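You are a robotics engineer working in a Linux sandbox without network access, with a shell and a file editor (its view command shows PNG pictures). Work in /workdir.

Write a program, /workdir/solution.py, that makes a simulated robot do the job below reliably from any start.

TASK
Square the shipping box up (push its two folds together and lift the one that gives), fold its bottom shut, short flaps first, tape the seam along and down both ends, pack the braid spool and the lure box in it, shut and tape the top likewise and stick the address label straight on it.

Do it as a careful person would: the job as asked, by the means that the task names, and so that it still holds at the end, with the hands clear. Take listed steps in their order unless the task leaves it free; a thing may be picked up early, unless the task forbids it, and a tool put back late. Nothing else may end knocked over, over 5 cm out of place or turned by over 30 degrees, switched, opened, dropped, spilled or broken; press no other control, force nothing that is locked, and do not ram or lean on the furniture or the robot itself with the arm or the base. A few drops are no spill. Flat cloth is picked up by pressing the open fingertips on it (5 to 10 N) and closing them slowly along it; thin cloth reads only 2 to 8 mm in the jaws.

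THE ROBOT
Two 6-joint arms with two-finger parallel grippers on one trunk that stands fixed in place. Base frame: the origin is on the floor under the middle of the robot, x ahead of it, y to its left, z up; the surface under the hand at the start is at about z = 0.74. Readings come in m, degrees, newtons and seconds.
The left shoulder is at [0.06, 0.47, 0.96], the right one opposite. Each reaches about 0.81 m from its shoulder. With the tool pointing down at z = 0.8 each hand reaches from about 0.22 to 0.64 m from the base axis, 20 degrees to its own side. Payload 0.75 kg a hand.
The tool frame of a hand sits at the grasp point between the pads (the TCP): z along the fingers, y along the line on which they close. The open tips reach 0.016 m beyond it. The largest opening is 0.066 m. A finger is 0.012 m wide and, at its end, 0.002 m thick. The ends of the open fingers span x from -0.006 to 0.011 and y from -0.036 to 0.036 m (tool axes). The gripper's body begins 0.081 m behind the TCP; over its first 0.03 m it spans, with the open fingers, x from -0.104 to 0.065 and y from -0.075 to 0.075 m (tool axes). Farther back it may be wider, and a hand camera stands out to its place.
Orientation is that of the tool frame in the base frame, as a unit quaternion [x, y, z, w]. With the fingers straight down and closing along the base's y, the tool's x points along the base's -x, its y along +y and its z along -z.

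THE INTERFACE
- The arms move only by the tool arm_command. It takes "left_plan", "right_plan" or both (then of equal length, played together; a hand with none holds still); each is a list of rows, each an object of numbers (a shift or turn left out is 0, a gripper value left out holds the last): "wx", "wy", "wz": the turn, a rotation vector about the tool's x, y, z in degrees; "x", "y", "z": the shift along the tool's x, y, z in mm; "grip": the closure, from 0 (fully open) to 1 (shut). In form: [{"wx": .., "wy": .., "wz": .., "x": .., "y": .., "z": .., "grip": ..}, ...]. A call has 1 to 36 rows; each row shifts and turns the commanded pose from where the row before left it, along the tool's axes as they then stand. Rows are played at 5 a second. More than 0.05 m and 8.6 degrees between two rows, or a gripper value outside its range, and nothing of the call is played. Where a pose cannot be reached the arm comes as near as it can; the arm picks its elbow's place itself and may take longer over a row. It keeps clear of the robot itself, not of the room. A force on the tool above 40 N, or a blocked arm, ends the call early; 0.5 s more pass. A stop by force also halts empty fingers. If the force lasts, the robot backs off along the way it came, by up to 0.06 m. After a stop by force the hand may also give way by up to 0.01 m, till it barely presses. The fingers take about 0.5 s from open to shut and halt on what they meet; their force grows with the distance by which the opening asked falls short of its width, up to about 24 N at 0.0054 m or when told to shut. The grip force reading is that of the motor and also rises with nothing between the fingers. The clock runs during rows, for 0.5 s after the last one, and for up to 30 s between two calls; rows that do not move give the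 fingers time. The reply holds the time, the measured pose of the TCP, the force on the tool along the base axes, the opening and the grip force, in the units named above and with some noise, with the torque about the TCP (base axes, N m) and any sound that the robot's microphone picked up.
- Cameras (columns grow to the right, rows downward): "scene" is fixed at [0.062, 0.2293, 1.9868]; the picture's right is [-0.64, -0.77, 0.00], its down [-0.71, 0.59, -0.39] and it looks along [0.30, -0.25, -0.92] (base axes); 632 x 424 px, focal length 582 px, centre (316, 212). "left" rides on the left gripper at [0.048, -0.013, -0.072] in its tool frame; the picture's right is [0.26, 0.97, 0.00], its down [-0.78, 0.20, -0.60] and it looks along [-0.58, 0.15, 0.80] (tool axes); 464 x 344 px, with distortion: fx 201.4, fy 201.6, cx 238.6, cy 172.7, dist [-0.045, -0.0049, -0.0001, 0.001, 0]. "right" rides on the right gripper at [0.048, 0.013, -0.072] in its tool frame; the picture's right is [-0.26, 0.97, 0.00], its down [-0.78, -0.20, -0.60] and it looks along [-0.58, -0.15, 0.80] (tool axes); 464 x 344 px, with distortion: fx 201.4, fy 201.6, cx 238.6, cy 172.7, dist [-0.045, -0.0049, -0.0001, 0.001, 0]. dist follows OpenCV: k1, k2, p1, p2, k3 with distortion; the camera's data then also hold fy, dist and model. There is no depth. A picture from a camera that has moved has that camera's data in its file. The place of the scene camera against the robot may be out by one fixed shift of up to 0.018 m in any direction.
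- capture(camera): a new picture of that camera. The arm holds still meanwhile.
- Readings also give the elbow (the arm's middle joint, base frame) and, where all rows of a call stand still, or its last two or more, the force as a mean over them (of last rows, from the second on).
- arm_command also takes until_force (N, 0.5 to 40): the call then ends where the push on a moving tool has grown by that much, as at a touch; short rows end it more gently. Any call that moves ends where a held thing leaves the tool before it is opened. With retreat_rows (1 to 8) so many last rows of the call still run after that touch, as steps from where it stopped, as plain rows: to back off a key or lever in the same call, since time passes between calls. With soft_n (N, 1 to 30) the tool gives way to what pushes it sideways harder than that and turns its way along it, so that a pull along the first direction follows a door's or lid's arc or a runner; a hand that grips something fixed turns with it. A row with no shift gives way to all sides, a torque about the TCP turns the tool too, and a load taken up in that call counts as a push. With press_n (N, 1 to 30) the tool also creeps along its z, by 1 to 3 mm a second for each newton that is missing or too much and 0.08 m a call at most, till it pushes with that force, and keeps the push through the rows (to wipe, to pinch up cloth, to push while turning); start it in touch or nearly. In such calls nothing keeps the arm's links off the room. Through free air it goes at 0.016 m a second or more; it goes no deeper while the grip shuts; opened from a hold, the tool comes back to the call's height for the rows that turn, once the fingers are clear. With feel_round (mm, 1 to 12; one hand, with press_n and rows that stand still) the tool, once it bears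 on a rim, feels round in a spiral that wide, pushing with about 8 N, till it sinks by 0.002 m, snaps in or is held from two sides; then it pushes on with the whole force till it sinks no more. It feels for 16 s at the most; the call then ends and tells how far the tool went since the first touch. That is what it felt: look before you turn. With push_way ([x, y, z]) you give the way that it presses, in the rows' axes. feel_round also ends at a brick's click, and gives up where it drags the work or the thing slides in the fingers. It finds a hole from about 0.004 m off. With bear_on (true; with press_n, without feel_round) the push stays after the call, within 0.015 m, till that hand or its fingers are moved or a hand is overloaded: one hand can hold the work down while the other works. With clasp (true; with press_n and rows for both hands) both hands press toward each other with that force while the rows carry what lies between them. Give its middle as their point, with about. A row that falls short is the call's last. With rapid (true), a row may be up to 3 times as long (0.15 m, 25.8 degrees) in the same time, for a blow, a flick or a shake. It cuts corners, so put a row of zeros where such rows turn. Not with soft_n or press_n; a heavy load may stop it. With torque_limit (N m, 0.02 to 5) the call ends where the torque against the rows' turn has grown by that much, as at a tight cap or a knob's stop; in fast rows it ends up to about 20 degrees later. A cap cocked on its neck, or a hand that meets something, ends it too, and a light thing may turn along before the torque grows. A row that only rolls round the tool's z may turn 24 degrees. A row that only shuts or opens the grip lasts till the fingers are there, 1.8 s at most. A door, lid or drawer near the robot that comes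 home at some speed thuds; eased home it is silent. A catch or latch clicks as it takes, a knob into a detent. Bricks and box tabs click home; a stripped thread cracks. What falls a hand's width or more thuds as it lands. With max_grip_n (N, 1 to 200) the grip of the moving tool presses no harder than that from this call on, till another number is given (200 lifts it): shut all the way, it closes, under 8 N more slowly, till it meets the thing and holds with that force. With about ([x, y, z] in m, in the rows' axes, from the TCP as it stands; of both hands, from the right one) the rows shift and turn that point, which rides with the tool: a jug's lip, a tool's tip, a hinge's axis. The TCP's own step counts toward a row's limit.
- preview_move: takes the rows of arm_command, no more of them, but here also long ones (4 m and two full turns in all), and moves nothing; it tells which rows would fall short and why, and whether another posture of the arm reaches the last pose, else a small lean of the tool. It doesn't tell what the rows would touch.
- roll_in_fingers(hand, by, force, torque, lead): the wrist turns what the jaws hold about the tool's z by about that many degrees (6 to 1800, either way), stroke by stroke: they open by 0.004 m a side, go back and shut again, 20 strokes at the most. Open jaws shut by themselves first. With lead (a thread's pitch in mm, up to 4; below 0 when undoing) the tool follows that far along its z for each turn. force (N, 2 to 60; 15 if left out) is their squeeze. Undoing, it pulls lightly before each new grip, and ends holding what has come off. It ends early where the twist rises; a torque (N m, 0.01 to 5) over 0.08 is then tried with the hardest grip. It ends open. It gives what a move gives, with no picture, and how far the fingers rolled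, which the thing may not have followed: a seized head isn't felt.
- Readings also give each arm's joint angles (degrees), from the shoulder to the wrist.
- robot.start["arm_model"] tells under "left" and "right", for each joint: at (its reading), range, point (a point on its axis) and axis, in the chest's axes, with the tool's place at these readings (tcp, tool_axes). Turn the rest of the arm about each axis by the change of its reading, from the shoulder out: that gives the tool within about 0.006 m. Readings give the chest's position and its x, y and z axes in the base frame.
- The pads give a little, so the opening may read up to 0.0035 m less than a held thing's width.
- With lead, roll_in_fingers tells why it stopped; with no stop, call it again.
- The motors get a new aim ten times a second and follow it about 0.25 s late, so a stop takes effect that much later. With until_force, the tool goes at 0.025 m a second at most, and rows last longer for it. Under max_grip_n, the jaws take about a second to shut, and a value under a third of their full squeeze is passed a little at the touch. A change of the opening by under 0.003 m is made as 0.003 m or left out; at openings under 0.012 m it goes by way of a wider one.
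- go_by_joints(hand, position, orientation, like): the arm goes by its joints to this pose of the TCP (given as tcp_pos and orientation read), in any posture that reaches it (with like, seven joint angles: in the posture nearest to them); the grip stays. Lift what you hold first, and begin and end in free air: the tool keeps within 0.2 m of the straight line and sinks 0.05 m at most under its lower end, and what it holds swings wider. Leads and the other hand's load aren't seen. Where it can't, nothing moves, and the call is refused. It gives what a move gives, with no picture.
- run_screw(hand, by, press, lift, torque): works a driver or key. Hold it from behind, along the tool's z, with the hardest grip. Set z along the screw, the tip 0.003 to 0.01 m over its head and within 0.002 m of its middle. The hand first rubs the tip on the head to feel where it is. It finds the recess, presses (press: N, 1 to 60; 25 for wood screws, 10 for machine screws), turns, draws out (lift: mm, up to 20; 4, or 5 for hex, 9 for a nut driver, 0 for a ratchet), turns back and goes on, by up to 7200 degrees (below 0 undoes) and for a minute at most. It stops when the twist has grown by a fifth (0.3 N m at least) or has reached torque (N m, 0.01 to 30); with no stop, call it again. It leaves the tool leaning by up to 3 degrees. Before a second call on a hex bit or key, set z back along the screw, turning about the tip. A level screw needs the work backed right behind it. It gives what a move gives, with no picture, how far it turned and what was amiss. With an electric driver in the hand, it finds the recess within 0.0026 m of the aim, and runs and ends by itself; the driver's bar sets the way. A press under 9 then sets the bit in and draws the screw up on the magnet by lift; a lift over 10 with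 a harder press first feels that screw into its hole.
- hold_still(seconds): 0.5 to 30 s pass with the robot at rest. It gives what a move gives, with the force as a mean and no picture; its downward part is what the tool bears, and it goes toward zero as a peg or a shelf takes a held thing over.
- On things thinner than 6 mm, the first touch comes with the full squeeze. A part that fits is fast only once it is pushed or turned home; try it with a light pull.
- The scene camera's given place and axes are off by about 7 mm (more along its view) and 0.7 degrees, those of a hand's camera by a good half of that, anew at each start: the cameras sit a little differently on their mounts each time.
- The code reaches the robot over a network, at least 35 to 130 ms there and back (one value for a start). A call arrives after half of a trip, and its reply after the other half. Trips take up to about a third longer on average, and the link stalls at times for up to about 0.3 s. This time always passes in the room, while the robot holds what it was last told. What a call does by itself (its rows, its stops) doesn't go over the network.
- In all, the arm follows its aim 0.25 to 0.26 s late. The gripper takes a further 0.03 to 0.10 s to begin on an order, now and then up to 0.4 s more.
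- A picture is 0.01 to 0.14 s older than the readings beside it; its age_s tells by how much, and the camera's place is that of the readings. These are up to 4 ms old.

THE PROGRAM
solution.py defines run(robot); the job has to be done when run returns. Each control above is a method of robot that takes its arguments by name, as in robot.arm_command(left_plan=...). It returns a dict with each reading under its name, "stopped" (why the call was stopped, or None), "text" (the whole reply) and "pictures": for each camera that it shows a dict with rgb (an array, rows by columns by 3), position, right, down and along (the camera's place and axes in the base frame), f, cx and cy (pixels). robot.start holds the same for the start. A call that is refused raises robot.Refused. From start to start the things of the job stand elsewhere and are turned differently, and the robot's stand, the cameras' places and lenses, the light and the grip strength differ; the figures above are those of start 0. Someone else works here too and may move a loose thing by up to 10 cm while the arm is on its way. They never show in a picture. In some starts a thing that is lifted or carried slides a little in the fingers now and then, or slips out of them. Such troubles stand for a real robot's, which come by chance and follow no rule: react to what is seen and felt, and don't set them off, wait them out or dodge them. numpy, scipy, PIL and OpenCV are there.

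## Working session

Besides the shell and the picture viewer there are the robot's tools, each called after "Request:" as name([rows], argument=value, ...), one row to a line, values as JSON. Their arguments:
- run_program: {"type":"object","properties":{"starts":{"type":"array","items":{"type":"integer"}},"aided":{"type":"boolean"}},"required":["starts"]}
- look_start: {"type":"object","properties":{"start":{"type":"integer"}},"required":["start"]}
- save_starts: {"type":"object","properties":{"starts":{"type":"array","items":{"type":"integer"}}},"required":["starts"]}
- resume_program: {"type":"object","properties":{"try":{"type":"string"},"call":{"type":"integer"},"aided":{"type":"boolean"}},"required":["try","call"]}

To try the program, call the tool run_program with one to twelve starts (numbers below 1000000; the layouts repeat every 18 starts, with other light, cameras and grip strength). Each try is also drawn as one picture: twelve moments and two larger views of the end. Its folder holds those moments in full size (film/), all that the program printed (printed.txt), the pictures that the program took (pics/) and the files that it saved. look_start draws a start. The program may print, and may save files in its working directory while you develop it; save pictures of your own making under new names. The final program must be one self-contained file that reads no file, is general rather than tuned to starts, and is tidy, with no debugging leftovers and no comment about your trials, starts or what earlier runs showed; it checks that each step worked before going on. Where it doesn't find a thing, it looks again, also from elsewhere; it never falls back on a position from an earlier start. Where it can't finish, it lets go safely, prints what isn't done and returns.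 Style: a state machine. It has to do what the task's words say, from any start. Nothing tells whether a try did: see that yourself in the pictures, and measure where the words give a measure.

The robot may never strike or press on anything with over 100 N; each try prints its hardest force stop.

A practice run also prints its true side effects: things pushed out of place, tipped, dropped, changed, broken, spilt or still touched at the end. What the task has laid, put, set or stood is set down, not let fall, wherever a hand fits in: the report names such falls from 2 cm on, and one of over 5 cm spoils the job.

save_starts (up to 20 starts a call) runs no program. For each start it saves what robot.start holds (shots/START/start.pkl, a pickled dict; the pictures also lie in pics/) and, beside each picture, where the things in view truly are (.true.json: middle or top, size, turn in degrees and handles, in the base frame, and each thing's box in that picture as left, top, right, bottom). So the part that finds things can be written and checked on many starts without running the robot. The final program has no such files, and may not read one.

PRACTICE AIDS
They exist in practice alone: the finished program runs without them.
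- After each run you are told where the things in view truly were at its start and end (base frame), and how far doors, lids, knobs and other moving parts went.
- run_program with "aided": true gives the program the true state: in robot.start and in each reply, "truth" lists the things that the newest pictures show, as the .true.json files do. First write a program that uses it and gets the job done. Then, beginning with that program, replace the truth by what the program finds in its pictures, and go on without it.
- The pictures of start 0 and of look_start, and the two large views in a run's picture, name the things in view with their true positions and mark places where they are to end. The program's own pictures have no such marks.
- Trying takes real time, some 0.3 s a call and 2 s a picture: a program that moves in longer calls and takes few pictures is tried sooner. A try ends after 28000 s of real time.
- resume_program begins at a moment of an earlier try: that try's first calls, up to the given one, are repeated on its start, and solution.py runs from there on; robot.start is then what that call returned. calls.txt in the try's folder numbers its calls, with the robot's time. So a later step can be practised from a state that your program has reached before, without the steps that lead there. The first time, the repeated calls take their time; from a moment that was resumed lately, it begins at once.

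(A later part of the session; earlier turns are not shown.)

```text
truly, at the end (base frame, m): shipping box middle [0.439, -0.026, 0.792], turned -34.0 degrees; address label middle [0.417, -0.066, 0.845], turned -124.0 degrees; black crank grip middle [0.48, 0.485, 0.766], turned -90.0 degrees; flanged drag sleeve middle [0.48, 0.57, 0.759], turned -90.0 degrees; red tape gun middle [0.51, -0.545, 0.77], turned -22.0 degrees; gold cap nut middle [0.55, 0.5, 0.757], turned -90.0 degrees; black drag washer middle [0.55, 0.57, 0.759], turned -90.0 degrees; parts board middle [0.555, 0.585, 0.751], turned -90.0 degrees; crank arm middle [0.623, 0.51, 0.772], turned 180.0 degrees; shipping box back wall middle [0.346, -0.173, 0.792], turned to 91.8 degrees (shut 90.0, open 0.0)
truly, parts that move: shipping box left bottom flap turns from 90 (shut) to 0 (open) degrees: 0 at the start, 0 to 144.1 on the way, 89.7 at the end; shipping box left wall turns from 90 (shut) to 0 (open) degrees: 2 at the start, 2 to 135 on the way, 88.2 at the end; shipping box front bottom flap turns from 90 (shut) to 0 (open) degrees: 0 at the start, -10.4 to 90.3 on the way, 90 at the end; shipping box left top flap turns from 90 (shut) to 0 (open) degrees: 0 at the start, -1.3 to 142.6 on the way, 90 at the end; shipping box front top flap turns from 90 (shut) to 0 (open) degrees: 0 at the start, -0.6 to 90.3 on the way, 90.3 at the end; shipping box back wall turns from 90 (shut) to 0 (open) degrees: 178 at the start, 45 to 178 on the way, 91.8 at the end; shipping box back bottom flap turns from 90 (shut) to 0 (open) degrees: 0 at the start, -10.5 to 90.3 on the way, 90 at the end; shipping box back top flap turns from 90 (shut) to 0 (open) degrees: 0 at the start, -1.4 to 90.3 on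 the way, 90.1 at the end
The box is packed, taped and labelled.

start 267: the program ran to its end; ended at 1587 s after 896 calls; force stops 0; side effects: none; picture: runs/155_start267/film.png
truly, at the start (base frame, m): shipping box middle [0.433, -0.046, 0.742], turned -99.0 degrees; braid spool middle [0.493, 0.196, 0.76], turned 94.0 degrees; shipping box inside top [0.389, -0.039, 0.828], turned -99.0 degrees; lure box middle [0.34, 0.194, 0.757], turned -90.0 degrees; address label middle [0.642, 0.171, 0.815], turned -92.0 degrees; shipping box front bottom flap middle [0.34, -0.032, 0.742], turned to 0.0 degrees (shut 90.0, open 0.0); shipping box back bottom flap middle [0.313, -0.199, 0.752], turned to 0.0 degrees (shut 90.0, open 0.0); shipping box left bottom flap middle [0.349, 0.003, 0.749], turned to 0.0 degrees (shut 90.0, open 0.0); shipping box back wall middle [0.406, -0.214, 0.752], turned to 178.0 degrees (shut 90.0, open 0.0); shipping box left wall middle [0.438, -0.012, 0.749], turned to 2.0 degrees (shut 90.0, open 0.0); shipping box front top flap middle [0.525, -0.061, 0.742], turned to 0.0 degrees (shut 90.0, open 0.0); shipping box left top flap middle [0.527, -0.026, 0.749], turned to 0.0 degrees (shut 90.0, open 0.0); shipping box back top flap middle [0.498, -0.229, 0.752], turned to 0.0 degrees (shut 90.0, open 0.0); black crank grip middle [0.48, 0.535, 0.766], turned -90.0 degrees; label feeder middle [0.668, 0.171, 0.777], turned -92.0 degrees; gold cap nut middle [0.55, 0.55, 0.757], turned -90.0 degrees
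truly, at the end (base frame, m): shipping box middle [0.448, -0.018, 0.792], turned -34.0 degrees; address label middle [0.426, -0.059, 0.845], turned -124.0 degrees; black crank grip middle [0.48, 0.535, 0.766], turned -90.0 degrees; red tape gun middle [0.457, -0.423, 0.769], turned -6.0 degrees; gold cap nut middle [0.55, 0.55, 0.757], turned -90.0 degrees; black drag washer middle [0.55, 0.62, 0.759], turned -90.0 degrees
truly, parts that move: shipping box front bottom flap turns from 90 (shut) to 0 (open) degrees: 0 at the start, -10.8 to 90.3 on the way, 90 at the end; shipping box back bottom flap turns from 90 (shut) to 0 (open) degrees: 0 at the start, -12.1 to 90.3 on the way, 90 at the end; shipping box left bottom flap turns from 90 (shut) to 0 (open) degrees: 0 at the start, 0 to 144.2 on the way, 89.7 at the end; shipping box back wall turns from 90 (shut) to 0 (open) degrees: 178 at the start, 45 to 178 on the way, 91.3 at the end; shipping box left wall turns from 90 (shut) to 0 (open) degrees: 2 at the start, 2 to 135 on the way, 88.7 at the end; shipping box front top flap turns from 90 (shut) to 0 (open) degrees: 0 at the start, -1.3 to 90.3 on the way, 90.3 at the end; shipping box left top flap turns from 90 (shut) to 0 (open) degrees: 0 at the start, -1.7 to 142.8 on the way, 90 at the end; shipping box back top flap turns from 90 (shut) to 0 (open) degrees: 0 at the start, -2 to 90.3 on the way, 90.2 at the end
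The box is packed, taped and labelled.

start 268: the program ran to its end; ended at 1206 s after 600 calls; force stops 0; side effects: order gun on the floor; picture: runs/155_start268/film.png
truly, at the start (base frame, m): shipping box middle [0.463, -0.074, 0.742], turned -73.0 degrees; braid spool middle [0.438, 0.17, 0.76], turned 127.0 degrees; shipping box inside top [0.42, -0.087, 0.828], turned -73.0 degrees; lure box middle [0.329, 0.174, 0.757], turned -110.0 degrees; address label middle [0.553, 0.155, 0.815], turned -93.0 degrees; shipping box front bottom flap middle [0.373, -0.101, 0.742], turned to 0.0 degrees (shut 90.0, open 0.0); shipping box left bottom flap middle [0.367, -0.066, 0.749], turned to 0.0 degrees (shut 90.0, open 0.0); shipping box left wall middle [0.453, -0.04, 0.749], turned to 2.0 degrees (shut 90.0, open 0.0); shipping box back bottom flap middle [0.423, -0.263, 0.752], turned to 0.0 degrees (shut 90.0, open 0.0); shipping box back wall middle [0.513, -0.236, 0.752], turned to 178.0 degrees (shut 90.0, open 0.0); shipping box left top flap middle [0.539, -0.014, 0.749], turned to 0.0 degrees (shut 90.0, open 0.0); shipping box front top flap middle [0.553, -0.046, 0.742], turned to 0.0 degrees (shut 90.0, open 0.0); shipping box back top flap middle [0.602, -0.209, 0.752], turned to 0.0 degrees (shut 90.0, open 0.0); red tape gun middle [0.524, -0.423, 0.769], turned 3.0 degrees; label feeder middle [0.579, 0.153, 0.777], turned -93.0 degrees; leaflet middle [0.774, -0.082, 0.873], turned -89.0 degrees
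truly, at the end (base frame, m): shipping box middle [0.411, -0.031, 0.792], turned -29.0 degrees; lure box middle [0.418, -0.139, 0.765], turned -119.0 degrees; address label middle [0.553, 0.155, 0.815], turned -93.0 degrees; black crank grip middle [0.48, 0.535, 0.766], turned -90.0 degrees; gold cap nut middle [0.55, 0.55, 0.757], turned -90.0 degrees; shipping box back top flap middle [0.349, -0.155, 0.869], turned to 53.3 degrees (shut 90.0, open 0.0); black drag washer middle [0.55, 0.62, 0.759], turned -90.0 degrees; shipping box back wall middle [0.332, -0.185, 0.792], turned to 92.2 degrees (shut 90.0, open 0.0)
truly, parts that move: shipping box front bottom flap turns from 90 (shut) to 0 (open) degrees: 0 at the start, -11 to 90.3 on the way, 90 at the end; shipping box left bottom flap turns from 90 (shut) to 0 (open) degrees: 0 at the start, 0 to 144.2 on the way, 89.7 at the end; shipping box left wall turns from 90 (shut) to 0 (open) degrees: 2 at the start, 2 to 135 on the way, 87.8 at the end; shipping box back bottom flap turns from 90 (shut) to 0 (open) degrees: 0 at the start, -12.1 to 90.3 on the way, 90 at the end; shipping box back wall turns from 90 (shut) to 0 (open) degrees: 178 at the start, 45 to 178 on the way, 92.2 at the end; shipping box left top flap turns from 90 (shut) to 0 (open) degrees: 0 at the start, -1.4 to 144 on the way, 88.9 at the end; shipping box front top flap turns from 90 (shut) to 0 (open) degrees: 0 at the start, -0.1 to 90.3 on the way, 53.4 at the end; shipping box back top flap turns from 90 (shut) to 0 (open) degrees: 0 at the start, -5.2 to 90.3 on the way, 53.3 at the end
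Trouble in fetch_gun: stopped in row 12 (right hand): the held thing left the tool; the commanded pose is now the measured one
Trouble in return_gun: stopped in row 1 (right hand): the held thing left the tool; the commanded pose is now the measured one
Not done: tape the top, stick the label on, put the tape gun back

start 269: the program ran to its end; ended at 1113 s after 586 calls; force stops 0; side effects: none; picture: runs/155_start269/film.png
truly, at the start (base frame, m): shipping box middle [0.447, -0.12, 0.742], turned -83.0 degrees; braid spool middle [0.433, 0.094, 0.76], turned -19.0 degrees; shipping box inside top [0.402, -0.125, 0.828], turned -83.0 degrees; lure box middle [0.399, 0.208, 0.757], turned 146.0 degrees; address label middle [0.59, 0.139, 0.815], turned -88.0 degrees; shipping box back bottom flap middle [0.373, -0.3, 0.752], turned to 0.0 degrees (shut 90.0, open 0.0); shipping box front bottom flap middle [0.353, -0.131, 0.742], turned to 0.0 degrees (shut 90.0, open 0.0); shipping box left bottom flap middle [0.353, -0.096, 0.749], turned to 0.0 degrees (shut 90.0, open 0.0); shipping box back wall middle [0.466, -0.289, 0.752], turned to 178.0 degrees (shut 90.0, open 0.0); shipping box left wall middle [0.443, -0.085, 0.749], turned to 2.0 degrees (shut 90.0, open 0.0); shipping box back top flap middle [0.559, -0.278, 0.752], turned to 0.0 degrees (shut 90.0, open 0.0); shipping box front top flap middle [0.54, -0.11, 0.742], turned to 0.0 degrees (shut 90.0, open 0.0); shipping box left top flap middle [0.532, -0.075, 0.749], turned to 0.0 degrees (shut 90.0, open 0.0); label feeder middle [0.616, 0.14, 0.777], turned -88.0 degrees; red tape gun middle [0.545, -0.488, 0.769], turned 20.0 degrees
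truly, at the end (base frame, m): shipping box middle [0.45, -0.02, 0.792], turned -34.0 degrees; address label middle [0.428, -0.063, 0.845], turned -125.0 degrees; black crank grip middle [0.53, 0.485, 0.766], turned -90.0 degrees; flanged drag sleeve middle [0.53, 0.57, 0.759], turned -90.0 degrees; red tape gun middle [0.552, -0.489, 0.769], turned 19.0 degrees; gold cap nut middle [0.6, 0.5, 0.757], turned -90.0 degrees; black drag washer middle [0.6, 0.57, 0.759], turned -90.0 degrees
truly, parts that move: shipping box back bottom flap turns from 90 (shut) to 0 (open) degrees: 0 at the start, -12 to 90.3 on the way, 90 at the end; shipping box front bottom flap turns from 90 (shut) to 0 (open) degrees: 0 at the start, -10.1 to 90.3 on the way, 90 at the end; shipping box left bottom flap turns from 90 (shut) to 0 (open) degrees: 0 at the start, 0 to 144.3 on the way, 89.7 at the end; shipping box back wall turns from 90 (shut) to 0 (open) degrees: 178 at the start, 45 to 178 on the way, 92 at the end; shipping box left wall turns from 90 (shut) to 0 (open) degrees: 2 at the start, 2 to 135 on the way, 88 at the end; shipping box back top flap turns from 90 (shut) to 0 (open) degrees: 0 at the start, -1.3 to 90.3 on the way, 90 at the end; shipping box front top flap turns from 90 (shut) to 0 (open) degrees: 0 at the start, -1.2 to 90.3 on the way, 90.3 at the end; shipping box left top flap turns from 90 (shut) to 0 (open) degrees: 0 at the start, -1.1 to 143.4 on the way, 90 at the end
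The box is packed, taped and labelled.

start 270: the program ran to its end; ended at 1175 s after 592 calls; force stops 0; side effects: none; picture: runs/155_start270/film.png
truly, at the start (base frame, m): braid spool middle [0.358, 0.067, 0.76], turned -87.0 degrees; shipping box inside top [0.355, -0.09, 0.828], turned -90.0 degrees; lure box middle [0.29, 0.14, 0.757], turned -87.0 degrees; address label middle [0.52, 0.14, 0.815], turned -90.0 degrees; shipping box front bottom flap middle [0.306, -0.09, 0.742], turned to 0.0 degrees (shut 90.0, open 0.0); shipping box left bottom flap middle [0.31, -0.055, 0.749], turned to 0.0 degrees (shut 90.0, open 0.0); shipping box back bottom flap middle [0.306, -0.26, 0.752], turned to 0.0 degrees (shut 90.0, open 0.0); shipping box left wall middle [0.4, -0.055, 0.749], turned to 2.0 degrees (shut 90.0, open 0.0); shipping box back wall middle [0.4, -0.26, 0.752], turned to 178.0 degrees (shut 90.0, open 0.0); shipping box front top flap middle [0.494, -0.09, 0.742], turned to 0.0 degrees (shut 90.0, open 0.0); shipping box left top flap middle [0.49, -0.055, 0.749], turned to 0.0 degrees (shut 90.0, open 0.0); shipping box back top flap middle [0.494, -0.26, 0.752], turned to 0.0 degrees (shut 90.0, open 0.0); label feeder middle [0.546, 0.14, 0.777], turned -90.0 degrees; red tape gun middle [0.414, -0.491, 0.769], turned 10.0 degrees; leaflet middle [0.734, -0.175, 0.873], turned -90.0 degrees
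truly, at the end (base frame, m): shipping box middle [0.445, -0.025, 0.792], turned -34.0 degrees; address label middle [0.422, -0.063, 0.845], turned -124.0 degrees; black crank grip middle [0.43, 0.485, 0.766], turned -90.0 degrees; red tape gun middle [0.424, -0.491, 0.769], turned 9.0 degrees; flanged drag sleeve middle [0.43, 0.57, 0.759], turned -90.0 degrees; gold cap nut middle [0.5, 0.5, 0.757], turned -90.0 degrees; black drag washer middle [0.5, 0.57, 0.759], turned -90.0 degrees; parts board middle [0.505, 0.585, 0.751], turned -90.0 degrees; crank arm middle [0.573, 0.51, 0.772], turned 180.0 degrees
truly, parts that move: shipping box front bottom flap turns from 90 (shut) to 0 (open) degrees: 0 at the start, -10.3 to 90.3 on the way, 90 at the end; shipping box left bottom flap turns from 90 (shut) to 0 (open) degrees: 0 at the start, 0 to 144.3 on the way, 89.7 at the end; shipping box back bottom flap turns from 90 (shut) to 0 (open) degrees: 0 at the start, -11.2 to 90.3 on the way, 90 at the end; shipping box left wall turns from 90 (shut) to 0 (open) degrees: 2 at the start, 2 to 135 on the way, 88.6 at the end; shipping box back wall turns from 90 (shut) to 0 (open) degrees: 178 at the start, 45 to 178 on the way, 91.4 at the end; shipping box front top flap turns from 90 (shut) to 0 (open) degrees: 0 at the start, 0 to 90.3 on the way, 90.3 at the end; shipping box left top flap turns from 90 (shut) to 0 (open) degrees: 0 at the start, -1.3 to 143.2 on the way, 90 at the end; shipping box back top flap turns from 90 (shut) to 0 (open) degrees: 0 at the start, -1.5 to 90.3 on the way, 90.1 at the end
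The box is packed, taped and labelled.

start 271: the program ran to its end; ended at 1138 s after 576 calls; force stops 0; side effects: none; picture: runs/155_start271/film.png
truly, at the start (base frame, m): shipping box middle [0.384, -0.011, 0.742], turned -107.0 degrees; braid spool middle [0.436, 0.177, 0.76], turned -137.0 degrees; shipping box inside top [0.341, 0.002, 0.828], turned -107.0 degrees; lure box middle [0.342, 0.328, 0.757], turned 112.0 degrees; address label middle [0.551, 0.245, 0.815], turned -115.0 degrees; label feeder middle [0.575, 0.234, 0.777], turned -115.0 degrees; shipping box front bottom flap middle [0.294, 0.016, 0.742], turned to 0.0 degrees (shut 90.0, open 0.0); shipping box left bottom flap middle [0.307, 0.049, 0.749], turned to 0.0 degrees (shut 90.0, open 0.0); shipping box back bottom flap middle [0.245, -0.147, 0.752], turned to 0.0 degrees (shut 90.0, open 0.0); shipping box left wall middle [0.394, 0.023, 0.749], turned to 2.0 degrees (shut 90.0, open 0.0); shipping box back wall middle [0.335, -0.174, 0.752], turned to 178.0 degrees (shut 90.0, open 0.0); shipping box left top flap middle [0.48, -0.003, 0.749], turned to 0.0 degrees (shut 90.0, open 0.0); shipping box front top flap middle [0.474, -0.037, 0.742], turned to 0.0 degrees (shut 90.0, open 0.0); shipping box back top flap middle [0.425, -0.2, 0.752], turned to 0.0 degrees (shut 90.0, open 0.0); black crank grip middle [0.43, 0.585, 0.766], turned -90.0 degrees; gold cap nut middle [0.5, 0.6, 0.757], turned -90.0 degrees
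truly, at the end (base frame, m): shipping box middle [0.437, -0.025, 0.792], turned -34.0 degrees; address label middle [0.412, -0.064, 0.845], turned -125.0 degrees; black crank grip middle [0.43, 0.585, 0.766], turned -90.0 degrees; red tape gun middle [0.453, -0.402, 0.769], turned 20.0 degrees; gold cap nut middle [0.5, 0.6, 0.757], turned -90.0 degrees; flanged drag sleeve middle [0.43, 0.67, 0.759], turned -90.0 degrees; black drag washer middle [0.5, 0.67, 0.759], turned -90.0 degrees; label feeder middle [0.575, 0.234, 0.777], turned -115.0 degrees; crank arm middle [0.573, 0.61, 0.772], turned -180.0 degrees
truly, parts that move: shipping box front bottom flap turns from 90 (shut) to 0 (open) degrees: 0 at the start, -11.8 to 90.3 on the way, 90 at the end; shipping box left bottom flap turns from 90 (shut) to 0 (open) degrees: 0 at the start, 0 to 144.2 on the way, 89.7 at the end; shipping box back bottom flap turns from 90 (shut) to 0 (open) degrees: 0 at the start, -11.4 to 90.3 on the way, 90 at the end; shipping box left wall turns from 90 (shut) to 0 (open) degrees: 2 at the start, 2 to 135 on the way, 88.1 at the end; shipping box back wall turns from 90 (shut) to 0 (open) degrees: 178 at the start, 45 to 178 on the way, 91.9 at the end; shipping box left top flap turns from 90 (shut) to 0 (open) degrees: 0 at the start, -1.3 to 143.2 on the way, 90 at the end; shipping box front top flap turns from 90 (shut) to 0 (open) degrees: 0 at the start, 0 to 90.3 on the way, 90.3 at the end; shipping box back top flap turns from 90 (shut) to 0 (open) degrees: 0 at the start, -1.7 to 90.3 on the way, 90.2 at the end
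The box is packed, taped and labelled.
```

View /workdir/runs/155_start265/film.png

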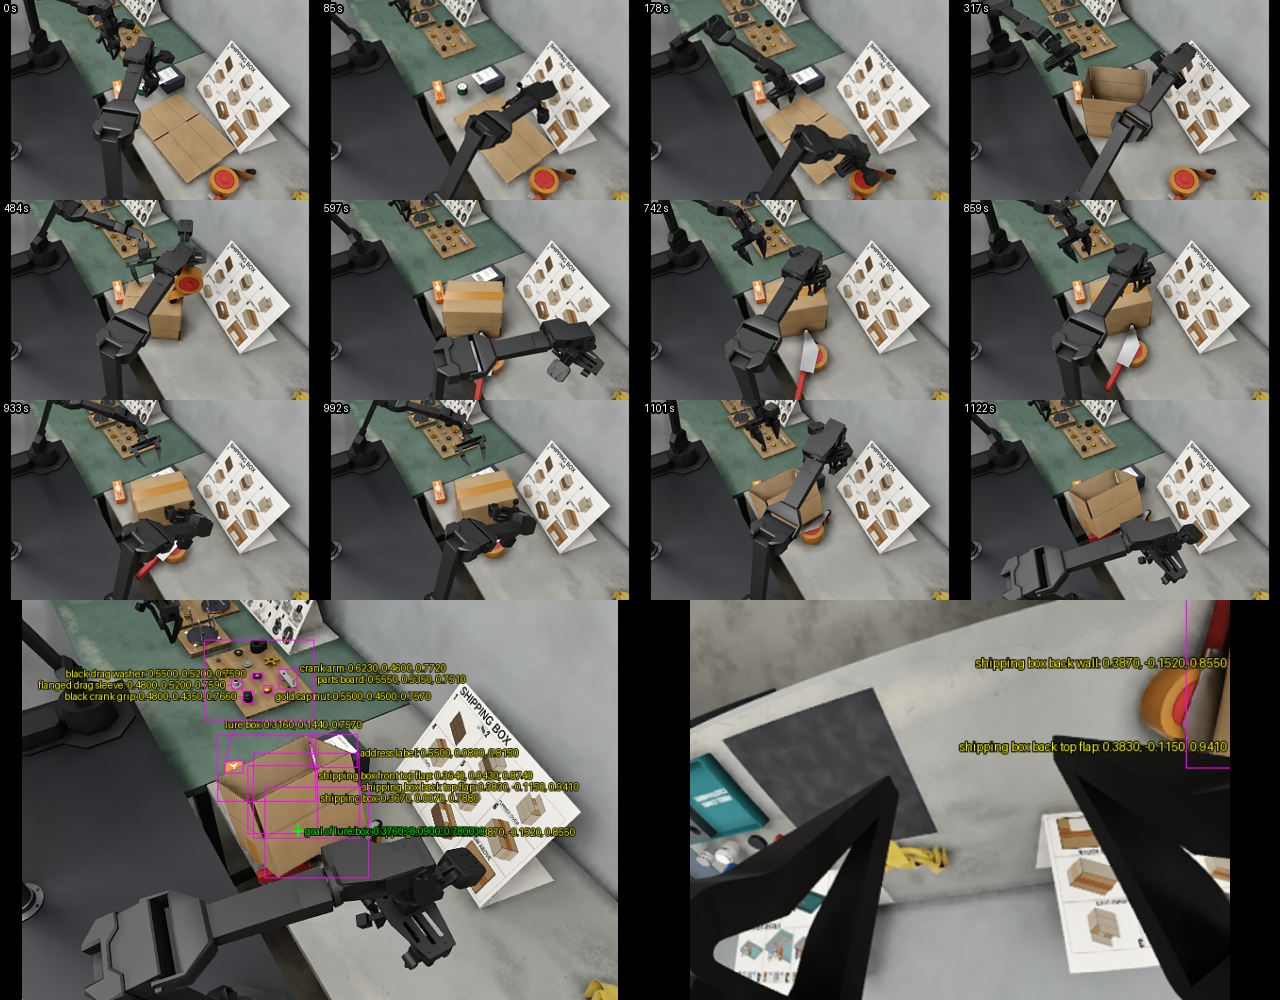

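```bash
cd /workdir && ls runs/155_start265 runs/155_start265/pics | head -30; ls runs/155_start265/pics | wc -l; grep -n -i "left the\|stopped" runs/155_start265/calls.txt | head; grep -n -i "left the\|stopped" runs/155_start268/calls.txt; head -5 runs/155_start265/calls.txt; cat /tmp/m.py; cat src/c_poses.py
```

```text
runs/155_start265:
calls.txt
film
film.png
pics
printed.txt
solution.py

runs/155_start265/pics:
000_left.json
000_left.png
000_right.json
000_right.png
000_scene.json
000_scene.png
004_scene.json
004_scene.png
006_left.json
006_left.png
010_left.json
010_left.png
012_left.json
012_left.png
016_left.json
016_left.png
019_left.json
019_left.png
021_left.json
021_left.png
024_left.json
306
1 1.5 s go_by_joints
2 3.6 s go_by_joints
3 5.0 s arm_command
4 5.0 s capture
5 9.2 s arm_command
import sys,glob
from PIL import Image,ImageDraw
d=glob.glob(f'/workdir/runs/{int(sys.argv[1]):03d}_start{sys.argv[2]}')[0]+'/pics/'
n=[glob.glob(d+f'{int(k):03d}_*.png')[0] for k in sys.argv[3:]]
c=min(len(n),4); S=Image.new('RGB',(c*400,-(-len(n)//c)*290))
for i,k in enumerate(n):
    im=Image.open(k).convert('RGB').resize((400,290)); ImageDraw.Draw(im).text((3,3),k.split('/')[-1],fill='yellow'); S.paste(im,(i%c*400,i//c*290))
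S.save('/tmp/a.png')


# ------------------------------------------------------------------------ poses at the work

PARK = {'left': (V(0.30, 0.42, 1.05), DOWN), 'right': (V(0.30, -0.52, 1.08), DOWN)}
CAMERA_AT = {'left': V(0.048, -0.013, -0.072), 'right': V(0.048, 0.013, -0.072)}
CAMERA_ALONG = {'left': V(-0.58, 0.15, 0.80), 'right': V(-0.58, -0.15, 0.80)}
TIP_EDGE = V(0.008, 0, 0.016)
PUSH_ROOM = np.array([(x * (0.136 if y < 0.21 else 0.055), side * y, 0.012) for side in (1, -1)
                      for x in np.linspace(-1, 1, 7) for y in np.linspace(0.085, 0.245, 5)])
TRUNK = blocks([slab(-0.2, 0.19, -0.3, 0.3, 0, 0.838)])


def look(hand, target, R, distance, above=14):
    """The pose with the tool axes R whose camera sees the target so many degrees above its middle."""
    along = CAMERA_ALONG[hand]
    return target - R @ (unit(rot(np.cross(Z, along), -above) @ along) * distance + CAMERA_AT[hand]), R


def blank_hold(hand, box, aside, z):
    """Shut fingers on the flat box; the left ones so far aside, toward their arm."""
    if hand == 'left':
        return at(box.on_front(-0.035, aside, z), box.axes @ lean(V(-0.4, 1, 0), 35, rot(Z, -68) @ DOWN))
    return at(box.on_back(-0.02, -0.06, z), box.axes @ lean(V(0, -1, 0), 15, rot(Z, 68) @ DOWN))


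def fold_push(hand, box, out=0.0, up=0.0):
    """Both open fingertips so far outside a fold of the lying box, and so far up from just under it.
    The hand leans out as far as it must to clear the wall and to reach there."""
    side, fold = (1, box.on_front(0, 0.12, -0.004)) if hand == 'left' else (-1, box.on_back(0, -0.12, -0.01))
    way = side * box.axes[:, 1]
    least = max(box.corner - math.degrees(way[2]) - 47, 5) if hand == 'left' else 14
    for leaning in np.linspace(least, 42, 15):
        pose = at(fold + out * way + (up + 0.0001 * (leaning - 14)) * Z, facing(-way, -leaning), TIP_EDGE)
        if stretch(hand, pose) < REACH - 0.008:
            break
    return pose


def slid(box, corner):
    """Where the lying box has slid to at a corner angle. The left hand goes on only once the push has eased."""
    _, y, z = box.middle
    square = box.moved((0.44, np.clip(-0.31, y - 0.07, y), z), rot(Z, 6))
    return box.toward(square, np.interp(corner, (max(box.corner, 48), 94), (0, 1.05)))


def pushed_open(box, corner):
    """The lying box at a corner angle. Near square its left fold rises, to keep the hand there above loose things."""
    level = box.opened(corner)
    tipped = level.moved(level.middle, box.axes @ rot(X, 0.28 * max(corner - 68, 0)))
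    tipped.middle += level.on_front(0, -0.12) - tipped.on_front(0, -0.12)
    return tipped


def push_place(box, solids, enough):
    """The flat box at the nearest place where it and the hands at its folds have room."""
    def footprint(one):
        return one.middle + PUSH_ROOM @ one.axes.T

    def room(goal):
        hands = [fold_push(hand, goal, 0.025) for hand in HANDS]
        hands.append(fold_push('left', pushed_open(slid(goal, 85), 85), 0.008))
        points = np.vstack([footprint(goal), *map(hand_points, hands)])
        free = min(clearance(points, solids), farthest + enough - footprint(goal)[:, 0].max(), enough)
        upright = min(-hands[0][1][2, 2], 0.98)
        return 1000 * free + 100 * upright - 60 * np.linalg.norm(footprint(goal) - footprint(box), axis=1).max()
    farthest = max(0.6, footprint(box)[:, 0].max())
    return max((box.moved((x, box.middle[1] + aside, box.middle[2]), rot(Z, yaw)) for x in np.linspace(0.4, 0.48, 9)
                for aside in np.linspace(-0.1, 0.1, 41) for yaw in range(-8, 13, 4)), key=room)


def back_pinch(box, splay, radius=0.073):
    out = box.axes @ V(-cosd(splay), 0, sind(splay))
    return box.on_back(-0.051, 0.08, 0.002) + radius * out, frame_x(-out, -box.axes[:, 1])


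def astride_flap(box):
    """The open right hand round the back flap of the lying box, as low as the trunk allows."""
    pinch = back_pinch(box, 35)
    return shifted(pinch, -np.clip(pinch[0][2] - 0.848, 0.026, 0.034) * Z)


def front_pinch(box, splay, radius=0.062):
    out = box.axes @ V(-cosd(splay), 0, -sind(splay))
    return box.on_front(-0.051, -0.08, -0.002) + radius * out, frame_x(-out, -box.axes[:, 1])


def clear_splay(box):
    """How far the left hand leans out on the front flap to clear the right one on the back flap."""
    return max(60 - 0.85 * box.corner, 14)


def flap_pinch(hand, box, splay):
    """A hand on its long flap of the standing box."""
    return front_pinch(box, splay, 0.068) if hand == 'left' else back_pinch(box, splay, 0.068)


def back_brace(rim, z, splay=0.0):
    """The half-open right hand astride the back flap: one fingertip outside its foot, one on the far short flap.
    Higher up, it keeps the flap's edge between the fingers."""
    m, S = rim
    return at(m + S @ V(0.06, -0.071 - (0.17 + sind(splay)) * np.clip(z, 0, 0.085), z),
              lean(S[:, 0], 5, frame_x(-Z, -S[:, 0])))


def short_push(rim, end, inward, z, leaning):
    m, S = rim
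    out = S[:, 0] * end
    R = lean(-S[:, 1], 5, lean(out, leaning, rot(Z, -35 if end > 0 else 25) @ frame_y(-Z, -S[:, 0])))
    return at(m + out * (0.12 - inward) + Z * z, R)


def short_sweep(rim, end):
    """Shut fingers fold a short flap in, and on down into the box so that it stays level."""
    path = []
    for fold in range(-25, 126, 6):
        radius = 0.058 - max(fold, 0) * 0.00002
        path.append(short_push(rim, end, radius * sind(fold) - 0.004 * max(0, cosd(fold)),
                               radius * cosd(fold) - 0.002, 19 + 6 * max(0, 1 - fold / 90)))
    deeper = [short_push(rim, end, 0.034, -0.052, 10), short_push(rim, end, 0.014, -0.06, 6)]
    return path + chain(path[-1], deeper, 0.005)


def long_push(rim, side, fold, z=0.0):
    """Shut fingers on the outside of a long flap: the left hand's on the front one (side 1)."""
    m, S = rim
    out = S[:, 1] * side
    if side > 0:
        R = lean(out, 26, lean(-S[:, 0], 28, frame_x(-Z, 0.6 * out - S[:, 0])))
    else:
        R = lean(out, 38 - 0.3 * min(0, fold) + 0.1 * max(fold, 0), lean(S[:, 0], 18, frame_x(-Z, out)))
    return at(m - 0.052 * S[:, 0] + out * (0.086 - 0.062 * sind(fold) + 0.004 * max(0, cosd(fold)))
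              + Z * (0.003 + 0.062 * cosd(fold) + z), R)


def facing(toward, leaning):
    """Tool axes with the wrist and its camera leaning toward a level direction."""
    return lean(toward, leaning, frame_x(-Z, toward))


def wrist_toward(point, toward, leaning):
    return at(point, facing(toward, leaning))


def straddle(rim, across, z):
    """The open left hand with a fingertip on each long flap."""
    m, S = rim
    return wrist_toward(m + S @ V(0.01, across, z), rot(Z, -28) @ -S[:, 0], 45)


def side_hold(rim, z):
    """The left hand on the front flap, clear of the seam."""
    m, S = rim
    return wrist_toward(m + S @ V(-0.03, 0.058, z), rot(Z, 18) @ S[:, 1], 42)


def clasp(hand, key, gap=0.0):
    """Open fingertips on a long wall. The key gives the point between the hands, the box's yaw, its turn
    about the line between the hands, and each hand's slant. Only tips that stand nearly square grip the card."""
    across = rot(Z, key[3]) @ Y
    out, roll, slant = (across, -12, key[5]) if hand == 'left' else (-across, 30, key[6])
    up = rot(across, key[4] + roll) @ Z
    point = key[:3] + out * (0.087 + gap) + (0.006 * out + 0.02 * Z * (hand == 'left')) * abs(sind(slant))
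    return at(point, frame_x(-out * cosd(slant) - up * sind(slant), up))


def end_look(hand, rim):
    """A hand's camera looks at its end of the box."""
    m, S = rim
    if hand == 'left':
        return look(hand, m + S @ V(-0.12, 0, -0.02), facing(S @ unit(V(-1, 0.3, 0)), 25), 0.24, 20)
    return look(hand, m + S @ V(0.12, 0, -0.02), facing(S @ unit(V(1, -0.5, 0)), 22), 0.2, 25)


def nudge(hand, rim, out, z, along=0.0):
    """An open hand with both fingertips before its long wall, so far out from the seam."""
    m, S = rim
    side, fingers = (1, V(0.175, -0.436, -0.883)) if hand == 'left' else (-1, V(0, 0.276, -0.961))
    return at(m + S @ V(along, side * out, z), frame_x(unit(fingers), side * S[:, 1]))


def label_pinch(point, along, pitch, slant):
    """The fingers above and below the label's end, which runs on `along` and downward by `pitch`."""
    return at(point, frame_y(along * cosd(pitch) - Z * sind(pitch), -Z) @ rot(Y, -slant))


def label_look(rim):
    m, S = rim
    return look('right', m + 0.03 * S[:, 1], facing(S @ unit(V(0.5, -1, 0)), 0), 0.24, 14)


def dab(point, S):
    return wrist_toward(point, S @ unit(V(0.5, -1, 0)), 12)


def item_grip(place, offset, turned, leaning, tilt, aside):
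    """The left hand on an item, so far from its middle; it leans so much more than it must, and tilts to one side."""
    toward = rot(Z, turned) @ place[1][:, 0]
    point = place[0] - offset * toward + aside * np.cross(Z, toward) + 0.015 * Z
    return at(point, rot(toward, tilt) @ facing(toward, 25 + leaning))


def droop(item, picture):
    """By how many degrees the long end of an item hangs down, in a picture from the hand that holds it."""
    def fit(leaning):
        (p, R), (q, G) = picture.tool, item_grip((np.zeros(3), np.eye(3)), item.offset, 0, leaning, 0, 0)
        (_, axes), share = item.thing.fit([picture], (p - R @ G.T @ q, R @ G.T), (0.006, 0.001, 0.006, 1, 1, 10),
                                          (40, 24, 12, 6, 3, 3))
        return share + 0.001 * leaning, max(-math.degrees(math.asin(axes[2, 0])), 0)
    return max(map(fit, (0, -35, -70)))[1]


def roomiest(item, place, solids, enough):
    """The manner of gripping an item that has the most room, to the blocks and to the arm's limits."""
    def room(manner):
        pose = item_grip(place, item.offset, *manner)
        free = 1000 * min(clearance(hand_points(pose) + up * Z, solids) for up in (0, 0.025, 0.05))
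        limits = min(margin('left', pose), margin('left', shifted(pose, 0.15 * Z)))
        awry = 0.025 * (manner[1] ** 2 + manner[2] ** 2) + 400 * abs(manner[3])
        return min(free, 2 * limits, enough) + 0.1 * min(free, 25) + 0.05 * limits - awry
    play = (0.056 - item.width) / 2
    manners = itertools.product(range(0, 360, item.symmetry), (0, 7, 14), range(-21, 22, 7), {0, play, -play})
    return max(manners, key=room)


def way_out(bulk, place, grip, solids):
    """The level shift after which a gripped item and the hand rise past the blocks with room to spare."""
    middle, _, half = bulk
    rim = np.array([middle + half * (x, y, 1) for x in np.linspace(-1, 1, 7) for y in (-1, 1)])
    points = np.vstack([place[0] + rim @ place[1].T, hand_points(grip)])

    def room(by):
        free = min(clearance(points + by + up * Z, solids) for up in np.arange(0, 0.1, 0.02))
        return min(free, 0.015, margin('left', shifted(grip, by)) / 500) - 0.2 * np.linalg.norm(by)
    return max((rot(Z, angle) @ X * far for far in (0, 0.015, 0.03, 0.045) for angle in range(0, 360, 45)), key=room)


def gun_axes(S, tilt):
    """The gun's axes over the seam, nose down, tilted so far toward the seam's near end."""
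    return rot(S[:, 1], -tilt) @ np.column_stack([-Z, S[:, 0], -S[:, 1]])


def gun_tool(G, pitch):
    return frame_y(G @ V(cosd(pitch), 0, -sind(pitch)), -G[:, 1])


def gun_grip(gun, raised, tip=V(0.004, 0, -0.018)):
    """Upright fingers on the handle of the gun, which is raised so many degrees about its nose."""
    p, G = gun
    return at(p + G @ (NOSE + rot(Y, raised) @ (tip - NOSE)), gun_tool(G, 90))


def gun_by_end(gun, raised, turned=0.0):
    """Upright fingers on the handle's end, where the gun can swing through between them. They drag its nose."""
    p, R = gun_grip(gun, raised, V(-0.055, 0, 0))
    return within_reach('right', (p - 0.014 * Z - 0.04 * cosd(raised) * gun[1][:, 0], rot(Z, turned) @ R))


def gun_aloft(gun):
    """The hand with the gun, high up on the line from the shoulder to the gun's place."""
    out = unit((gun[0] - SHOULDER['right']) * V(1, 1, 0))
    return SHOULDER['right'] + 0.34 * out + 0.11 * Z, gun_tool(gun[1], 90)


def grippable(gun):
    """The gun's pose, turned a little where the wrist's last joint would not reach it."""
    p, G = gun
    off = wrap(heading(G[:, 0]) - heading(p - SHOULDER['right']))
    return p, rot(Z, math.copysign(max(abs(off), 10), off + 2) - off) @ G
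```

```bash
cd /workdir && awk '$2>520 && $2<640' runs/155_start265/calls.txt | awk '{printf "%s:%s:%s ", $1,$2,substr($4,1,3)}'; echo; ls runs/155_start265/pics/*.png | xargs -n1 basename | tr '\n' ' ' | sed 's/.png//g'; echo; echo; awk '$2>800' runs/155_start268/calls.txt | awk '{printf "%s:%s:%s ", $1,$2,substr($4,1,3)}'; echo;  ls runs/155_start268/pics/*.png | xargs -n1 basename | tr '\n' ' ' | sed 's/.png//g'
```

```text
262:521.2:arm 263:522.5:arm 264:527.8:arm 265:530.2:arm 266:532.1:arm 267:540.0:arm 268:544.6:arm 269:544.6:cap 270:547.1:arm 271:549.7:arm 272:550.5:go_ 273:551.3:go_ 274:552.7:arm 275:554.1:arm 276:557.0:arm 277:557.1:cap 278:559.9:arm 279:559.9:cap 280:560.0:cap 281:565.2:arm 282:565.3:cap 283:565.4:cap 284:572.4:arm 285:572.5:cap 286:572.6:cap 287:579.6:arm 288:579.7:cap 289:581.0:arm 290:582.0:arm 291:583.0:arm 292:584.1:arm 293:586.8:arm 294:587.5:go_ 295:588.3:go_ 296:589.7:arm 297:591.1:arm 298:594.5:arm 299:594.6:cap 300:597.0:arm 301:597.1:cap 302:597.2:cap 303:603.9:arm 304:604.0:cap 305:604.1:cap 306:617.3:arm 307:621.1:arm 308:621.2:cap 309:621.3:cap 310:621.4:cap 311:631.1:arm 312:638.9:arm 
000_left 000_right 000_scene 004_scene 006_left 010_left 012_left 016_left 019_left 021_left 024_left 027_left 032_right 034_right 037_right 041_right 044_right 047_right 051_right 053_right 056_scene 061_left 062_scene 065_right 066_scene 067_scene 068_left 069_right 073_scene 074_left 075_right 085_scene 086_left 087_right 089_scene 090_left 091_right 137_scene 138_left 139_right 152_scene 153_left 168_scene 169_left 170_right 172_scene 179_scene 180_left 181_right 221_scene 223_right 224_scene 226_right 231_right 238_left 239_right 240_left 242_right 243_left 250_right 251_left 253_right 254_left 256_right 257_left 263_right 264_left 268_scene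 271_right 274_right 281_right 283_right 285_right 287_right 290_right 292_right 294_right 305_right 313_right 315_right 316_scene 318_right 319_scene 321_right 322_scene 324_right 335_right 337_right 338_scene 340_right 341_scene 344_scene 345_left 346_right 350_scene 363_scene 364_left 365_right 368_scene 369_left 370_right 373_scene 386_scene 387_left 388_right 391_scene 392_left 393_right 396_scene 409_scene 410_left 411_right 414_scene 415_left 416_right 419_scene 432_scene 433_left 434_right 437_scene 438_left 439_right 442_scene 455_scene 456_left 457_right 460_scene 461_left 462_right 465_scene 478_scene 479_left 480_right 483_scene 484_left 485_right 488_scene 501_scene 502_left 503_right 506_scene 507_left 508_right 511_scene 532_scene 533_left 534_right 536_scene 537_left 538_right 540_scene 541_left 542_right 

411:803.5:hol 412:807.0:arm 413:814.2:arm 414:814.3:cap 415:814.4:cap 416:814.4:cap 417:822.0:arm 418:824.0:arm 419:825.9:arm 420:827.7:arm 421:829.0:arm 422:830.3:arm 423:831.3:arm 424:832.2:arm 425:833.2:arm 426:834.1:arm 427:835.1:arm 428:836.1:arm 429:837.0:arm 430:838.0:arm 431:838.9:arm 432:839.9:arm 433:842.0:arm 434:844.2:arm 435:848.5:arm 436:849.8:arm 437:851.0:arm 438:852.2:arm 439:853.3:arm 440:854.5:arm 441:855.6:arm 442:856.8:arm 443:858.5:arm 444:860.5:arm 445:862.1:arm 446:863.3:arm 447:864.4:arm 448:865.6:arm 449:866.5:arm 450:868.1:arm 451:869.4:arm 452:875.6:arm 453:875.6:cap 454:882.7:arm 455:882.7:cap 456:882.8:cap 457:886.7:arm 458:886.8:cap 459:888.0:arm 460:889.0:arm 461:890.0:arm 462:891.3:arm 463:896.1:arm 464:896.1:cap 465:900.0:arm 466:902.6:arm 467:903.4:go_ 468:904.1:go_ 469:905.5:arm 470:909.6:arm 471:912.0:arm 472:912.1:cap 473:915.2:arm 474:915.3:cap 475:915.4:cap 476:919.6:arm 477:919.7:cap 478:921.0:arm 479:922.4:arm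 480:927.1:arm 481:927.2:cap 482:931.7:arm 483:933.4:arm 484:935.6:arm 485:937.0:arm 486:938.3:arm 487:939.3:arm 488:939.3:cap 489:940.6:arm 490:942.6:arm 491:943.4:go_ 492:944.2:go_ 493:945.5:arm 494:946.9:arm 495:949.9:arm 496:949.9:cap 497:952.0:arm 498:952.1:cap 499:952.1:cap 500:959.6:arm 501:959.7:cap 502:959.7:cap 503:967.0:arm 504:967.1:cap 505:967.1:cap 506:974.9:arm 507:974.9:cap 508:975.0:cap 509:988.5:arm 510:992.2:arm 511:992.3:cap 512:992.3:cap 513:992.4:cap 514:1000.9:arm 515:1002.7:arm 516:1004.1:arm 517:1006.9:arm 518:1008.7:arm 519:1009.9:arm 520:1014.9:arm 521:1014.9:cap 522:1015.0:cap 523:1015.0:cap 524:1022.2:arm 525:1025.0:arm 526:1026.1:arm 527:1027.3:arm 528:1028.5:arm 529:1029.4:arm 530:1030.6:arm 531:1030.6:cap 532:1037.7:arm 533:1037.8:cap 534:1037.8:cap 535:1051.3:arm 536:1054.4:arm 537:1054.5:cap 538:1054.6:cap 539:1054.6:cap 540:1061.7:arm 541:1064.5:arm 542:1065.7:arm 543:1066.8:arm 544:1068.0:arm 545:1069.0:arm 546:1070.2:arm 547:1070.2:cap 548:1076.7:arm 549:1076.8:cap 550:1076.8:cap 551:1089.9:arm 552:1097.7:arm 553:1101.4:arm 554:1101.5:cap 555:1101.5:cap 556:1101.6:cap 557:1108.6:arm 558:1111.4:arm 559:1112.6:arm 560:1113.7:arm 561:1114.9:arm 562:1115.8:arm 563:1117.0:arm 564:1117.0:cap 565:1124.5:arm 566:1124.6:cap 567:1124.6:cap 568:1138.3:arm 569:1142.1:arm 570:1142.2:cap 571:1142.2:cap 572:1142.3:cap 573:1149.3:arm 574:1152.1:arm 575:1153.2:arm 576:1154.4:arm 577:1155.5:arm 578:1156.5:arm 579:1157.7:arm 580:1157.7:cap 581:1164.8:arm 582:1164.8:cap 583:1164.9:cap 584:1178.2:arm 585:1181.8:arm 586:1181.8:cap 587:1181.9:cap 588:1181.9:cap 589:1188.9:arm 590:1191.5:arm 591:1192.7:arm 592:1193.8:arm 593:1195.1:arm 594:1196.0:arm 595:1197.2:arm 596:1197.2:cap 597:1199.9:arm 598:1200.7:go_ 599:1201.4:go_ 600:1206.4:arm 
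000_left 000_right 000_scene 004_scene 006_left 010_left 012_left 015_left 018_left 020_left 023_left 026_left 031_right 033_right 036_right 040_right 043_right 046_right 050_right 052_right 055_scene 060_left 061_scene 064_right 065_scene 066_scene 067_left 068_right 072_scene 073_left 074_right 085_scene 086_left 087_right 089_scene 090_left 091_right 137_scene 138_left 139_right 152_scene 153_left 168_scene 169_left 170_right 172_scene 179_scene 180_left 181_right 220_scene 222_right 223_scene 225_right 231_right 238_left 239_right 240_left 242_right 243_left 250_right 251_left 253_right 254_left 259_right 260_left 265_scene 268_right 271_right 278_right 280_right 282_right 284_right 287_right 289_right 291_right 293_right 295_right 297_right 308_right 316_right 320_scene 321_left 322_right 326_scene 345_scene 346_left 347_right 350_left 351_scene 355_left 361_left 365_scene 366_left 367_right 370_left 371_scene 375_left 381_left 384_scene 385_left 394_scene 399_left 400_scene 405_left 412_left 415_scene 416_left 425_scene 430_scene 431_left 432_right 440_scene 441_left 442_right 444_scene 450_scene 451_left 452_right 490_scene 492_right 493_scene 495_right 501_right 509_right 511_right 512_scene 514_right 518_right 525_right 533_right 535_right 536_scene 538_right 539_scene 541_right 542_scene 544_right 545_scene 548_scene 549_left 550_right 558_scene 559_left 560_right 568_scene 570_right 571_scene 574_scene 575_left 576_right 584_scene 586_right 587_scene 591_scene 592_left 593_right 601_scene 603_right 604_scene 607_scene 608_left 609_right 617_scene 619_right 620_scene 623_scene 624_left 625_right 633_scene 
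```

View /workdir/runs/155_start268/film.png

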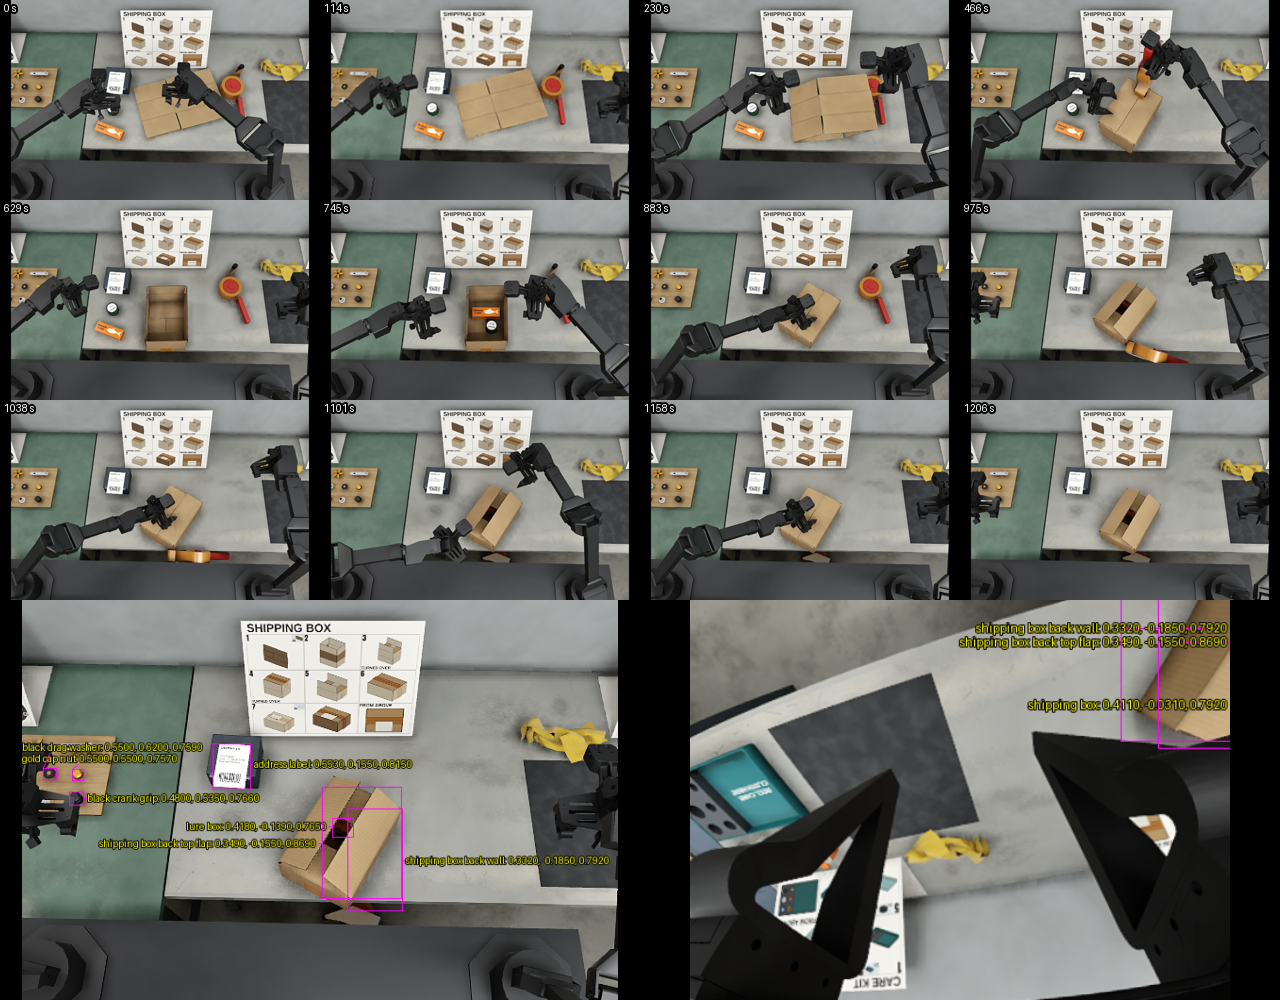

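```bash
cd /workdir && python3 /tmp/m.py 155 268 493 495 501 509 511 512 514 518 525 533 536 539 && cp /tmp/a.png /tmp/b.png && python3 /tmp/m.py 155 265 268 294 305 313 315 316 319 322 324 335 338 341
```

```text
(no output)
```

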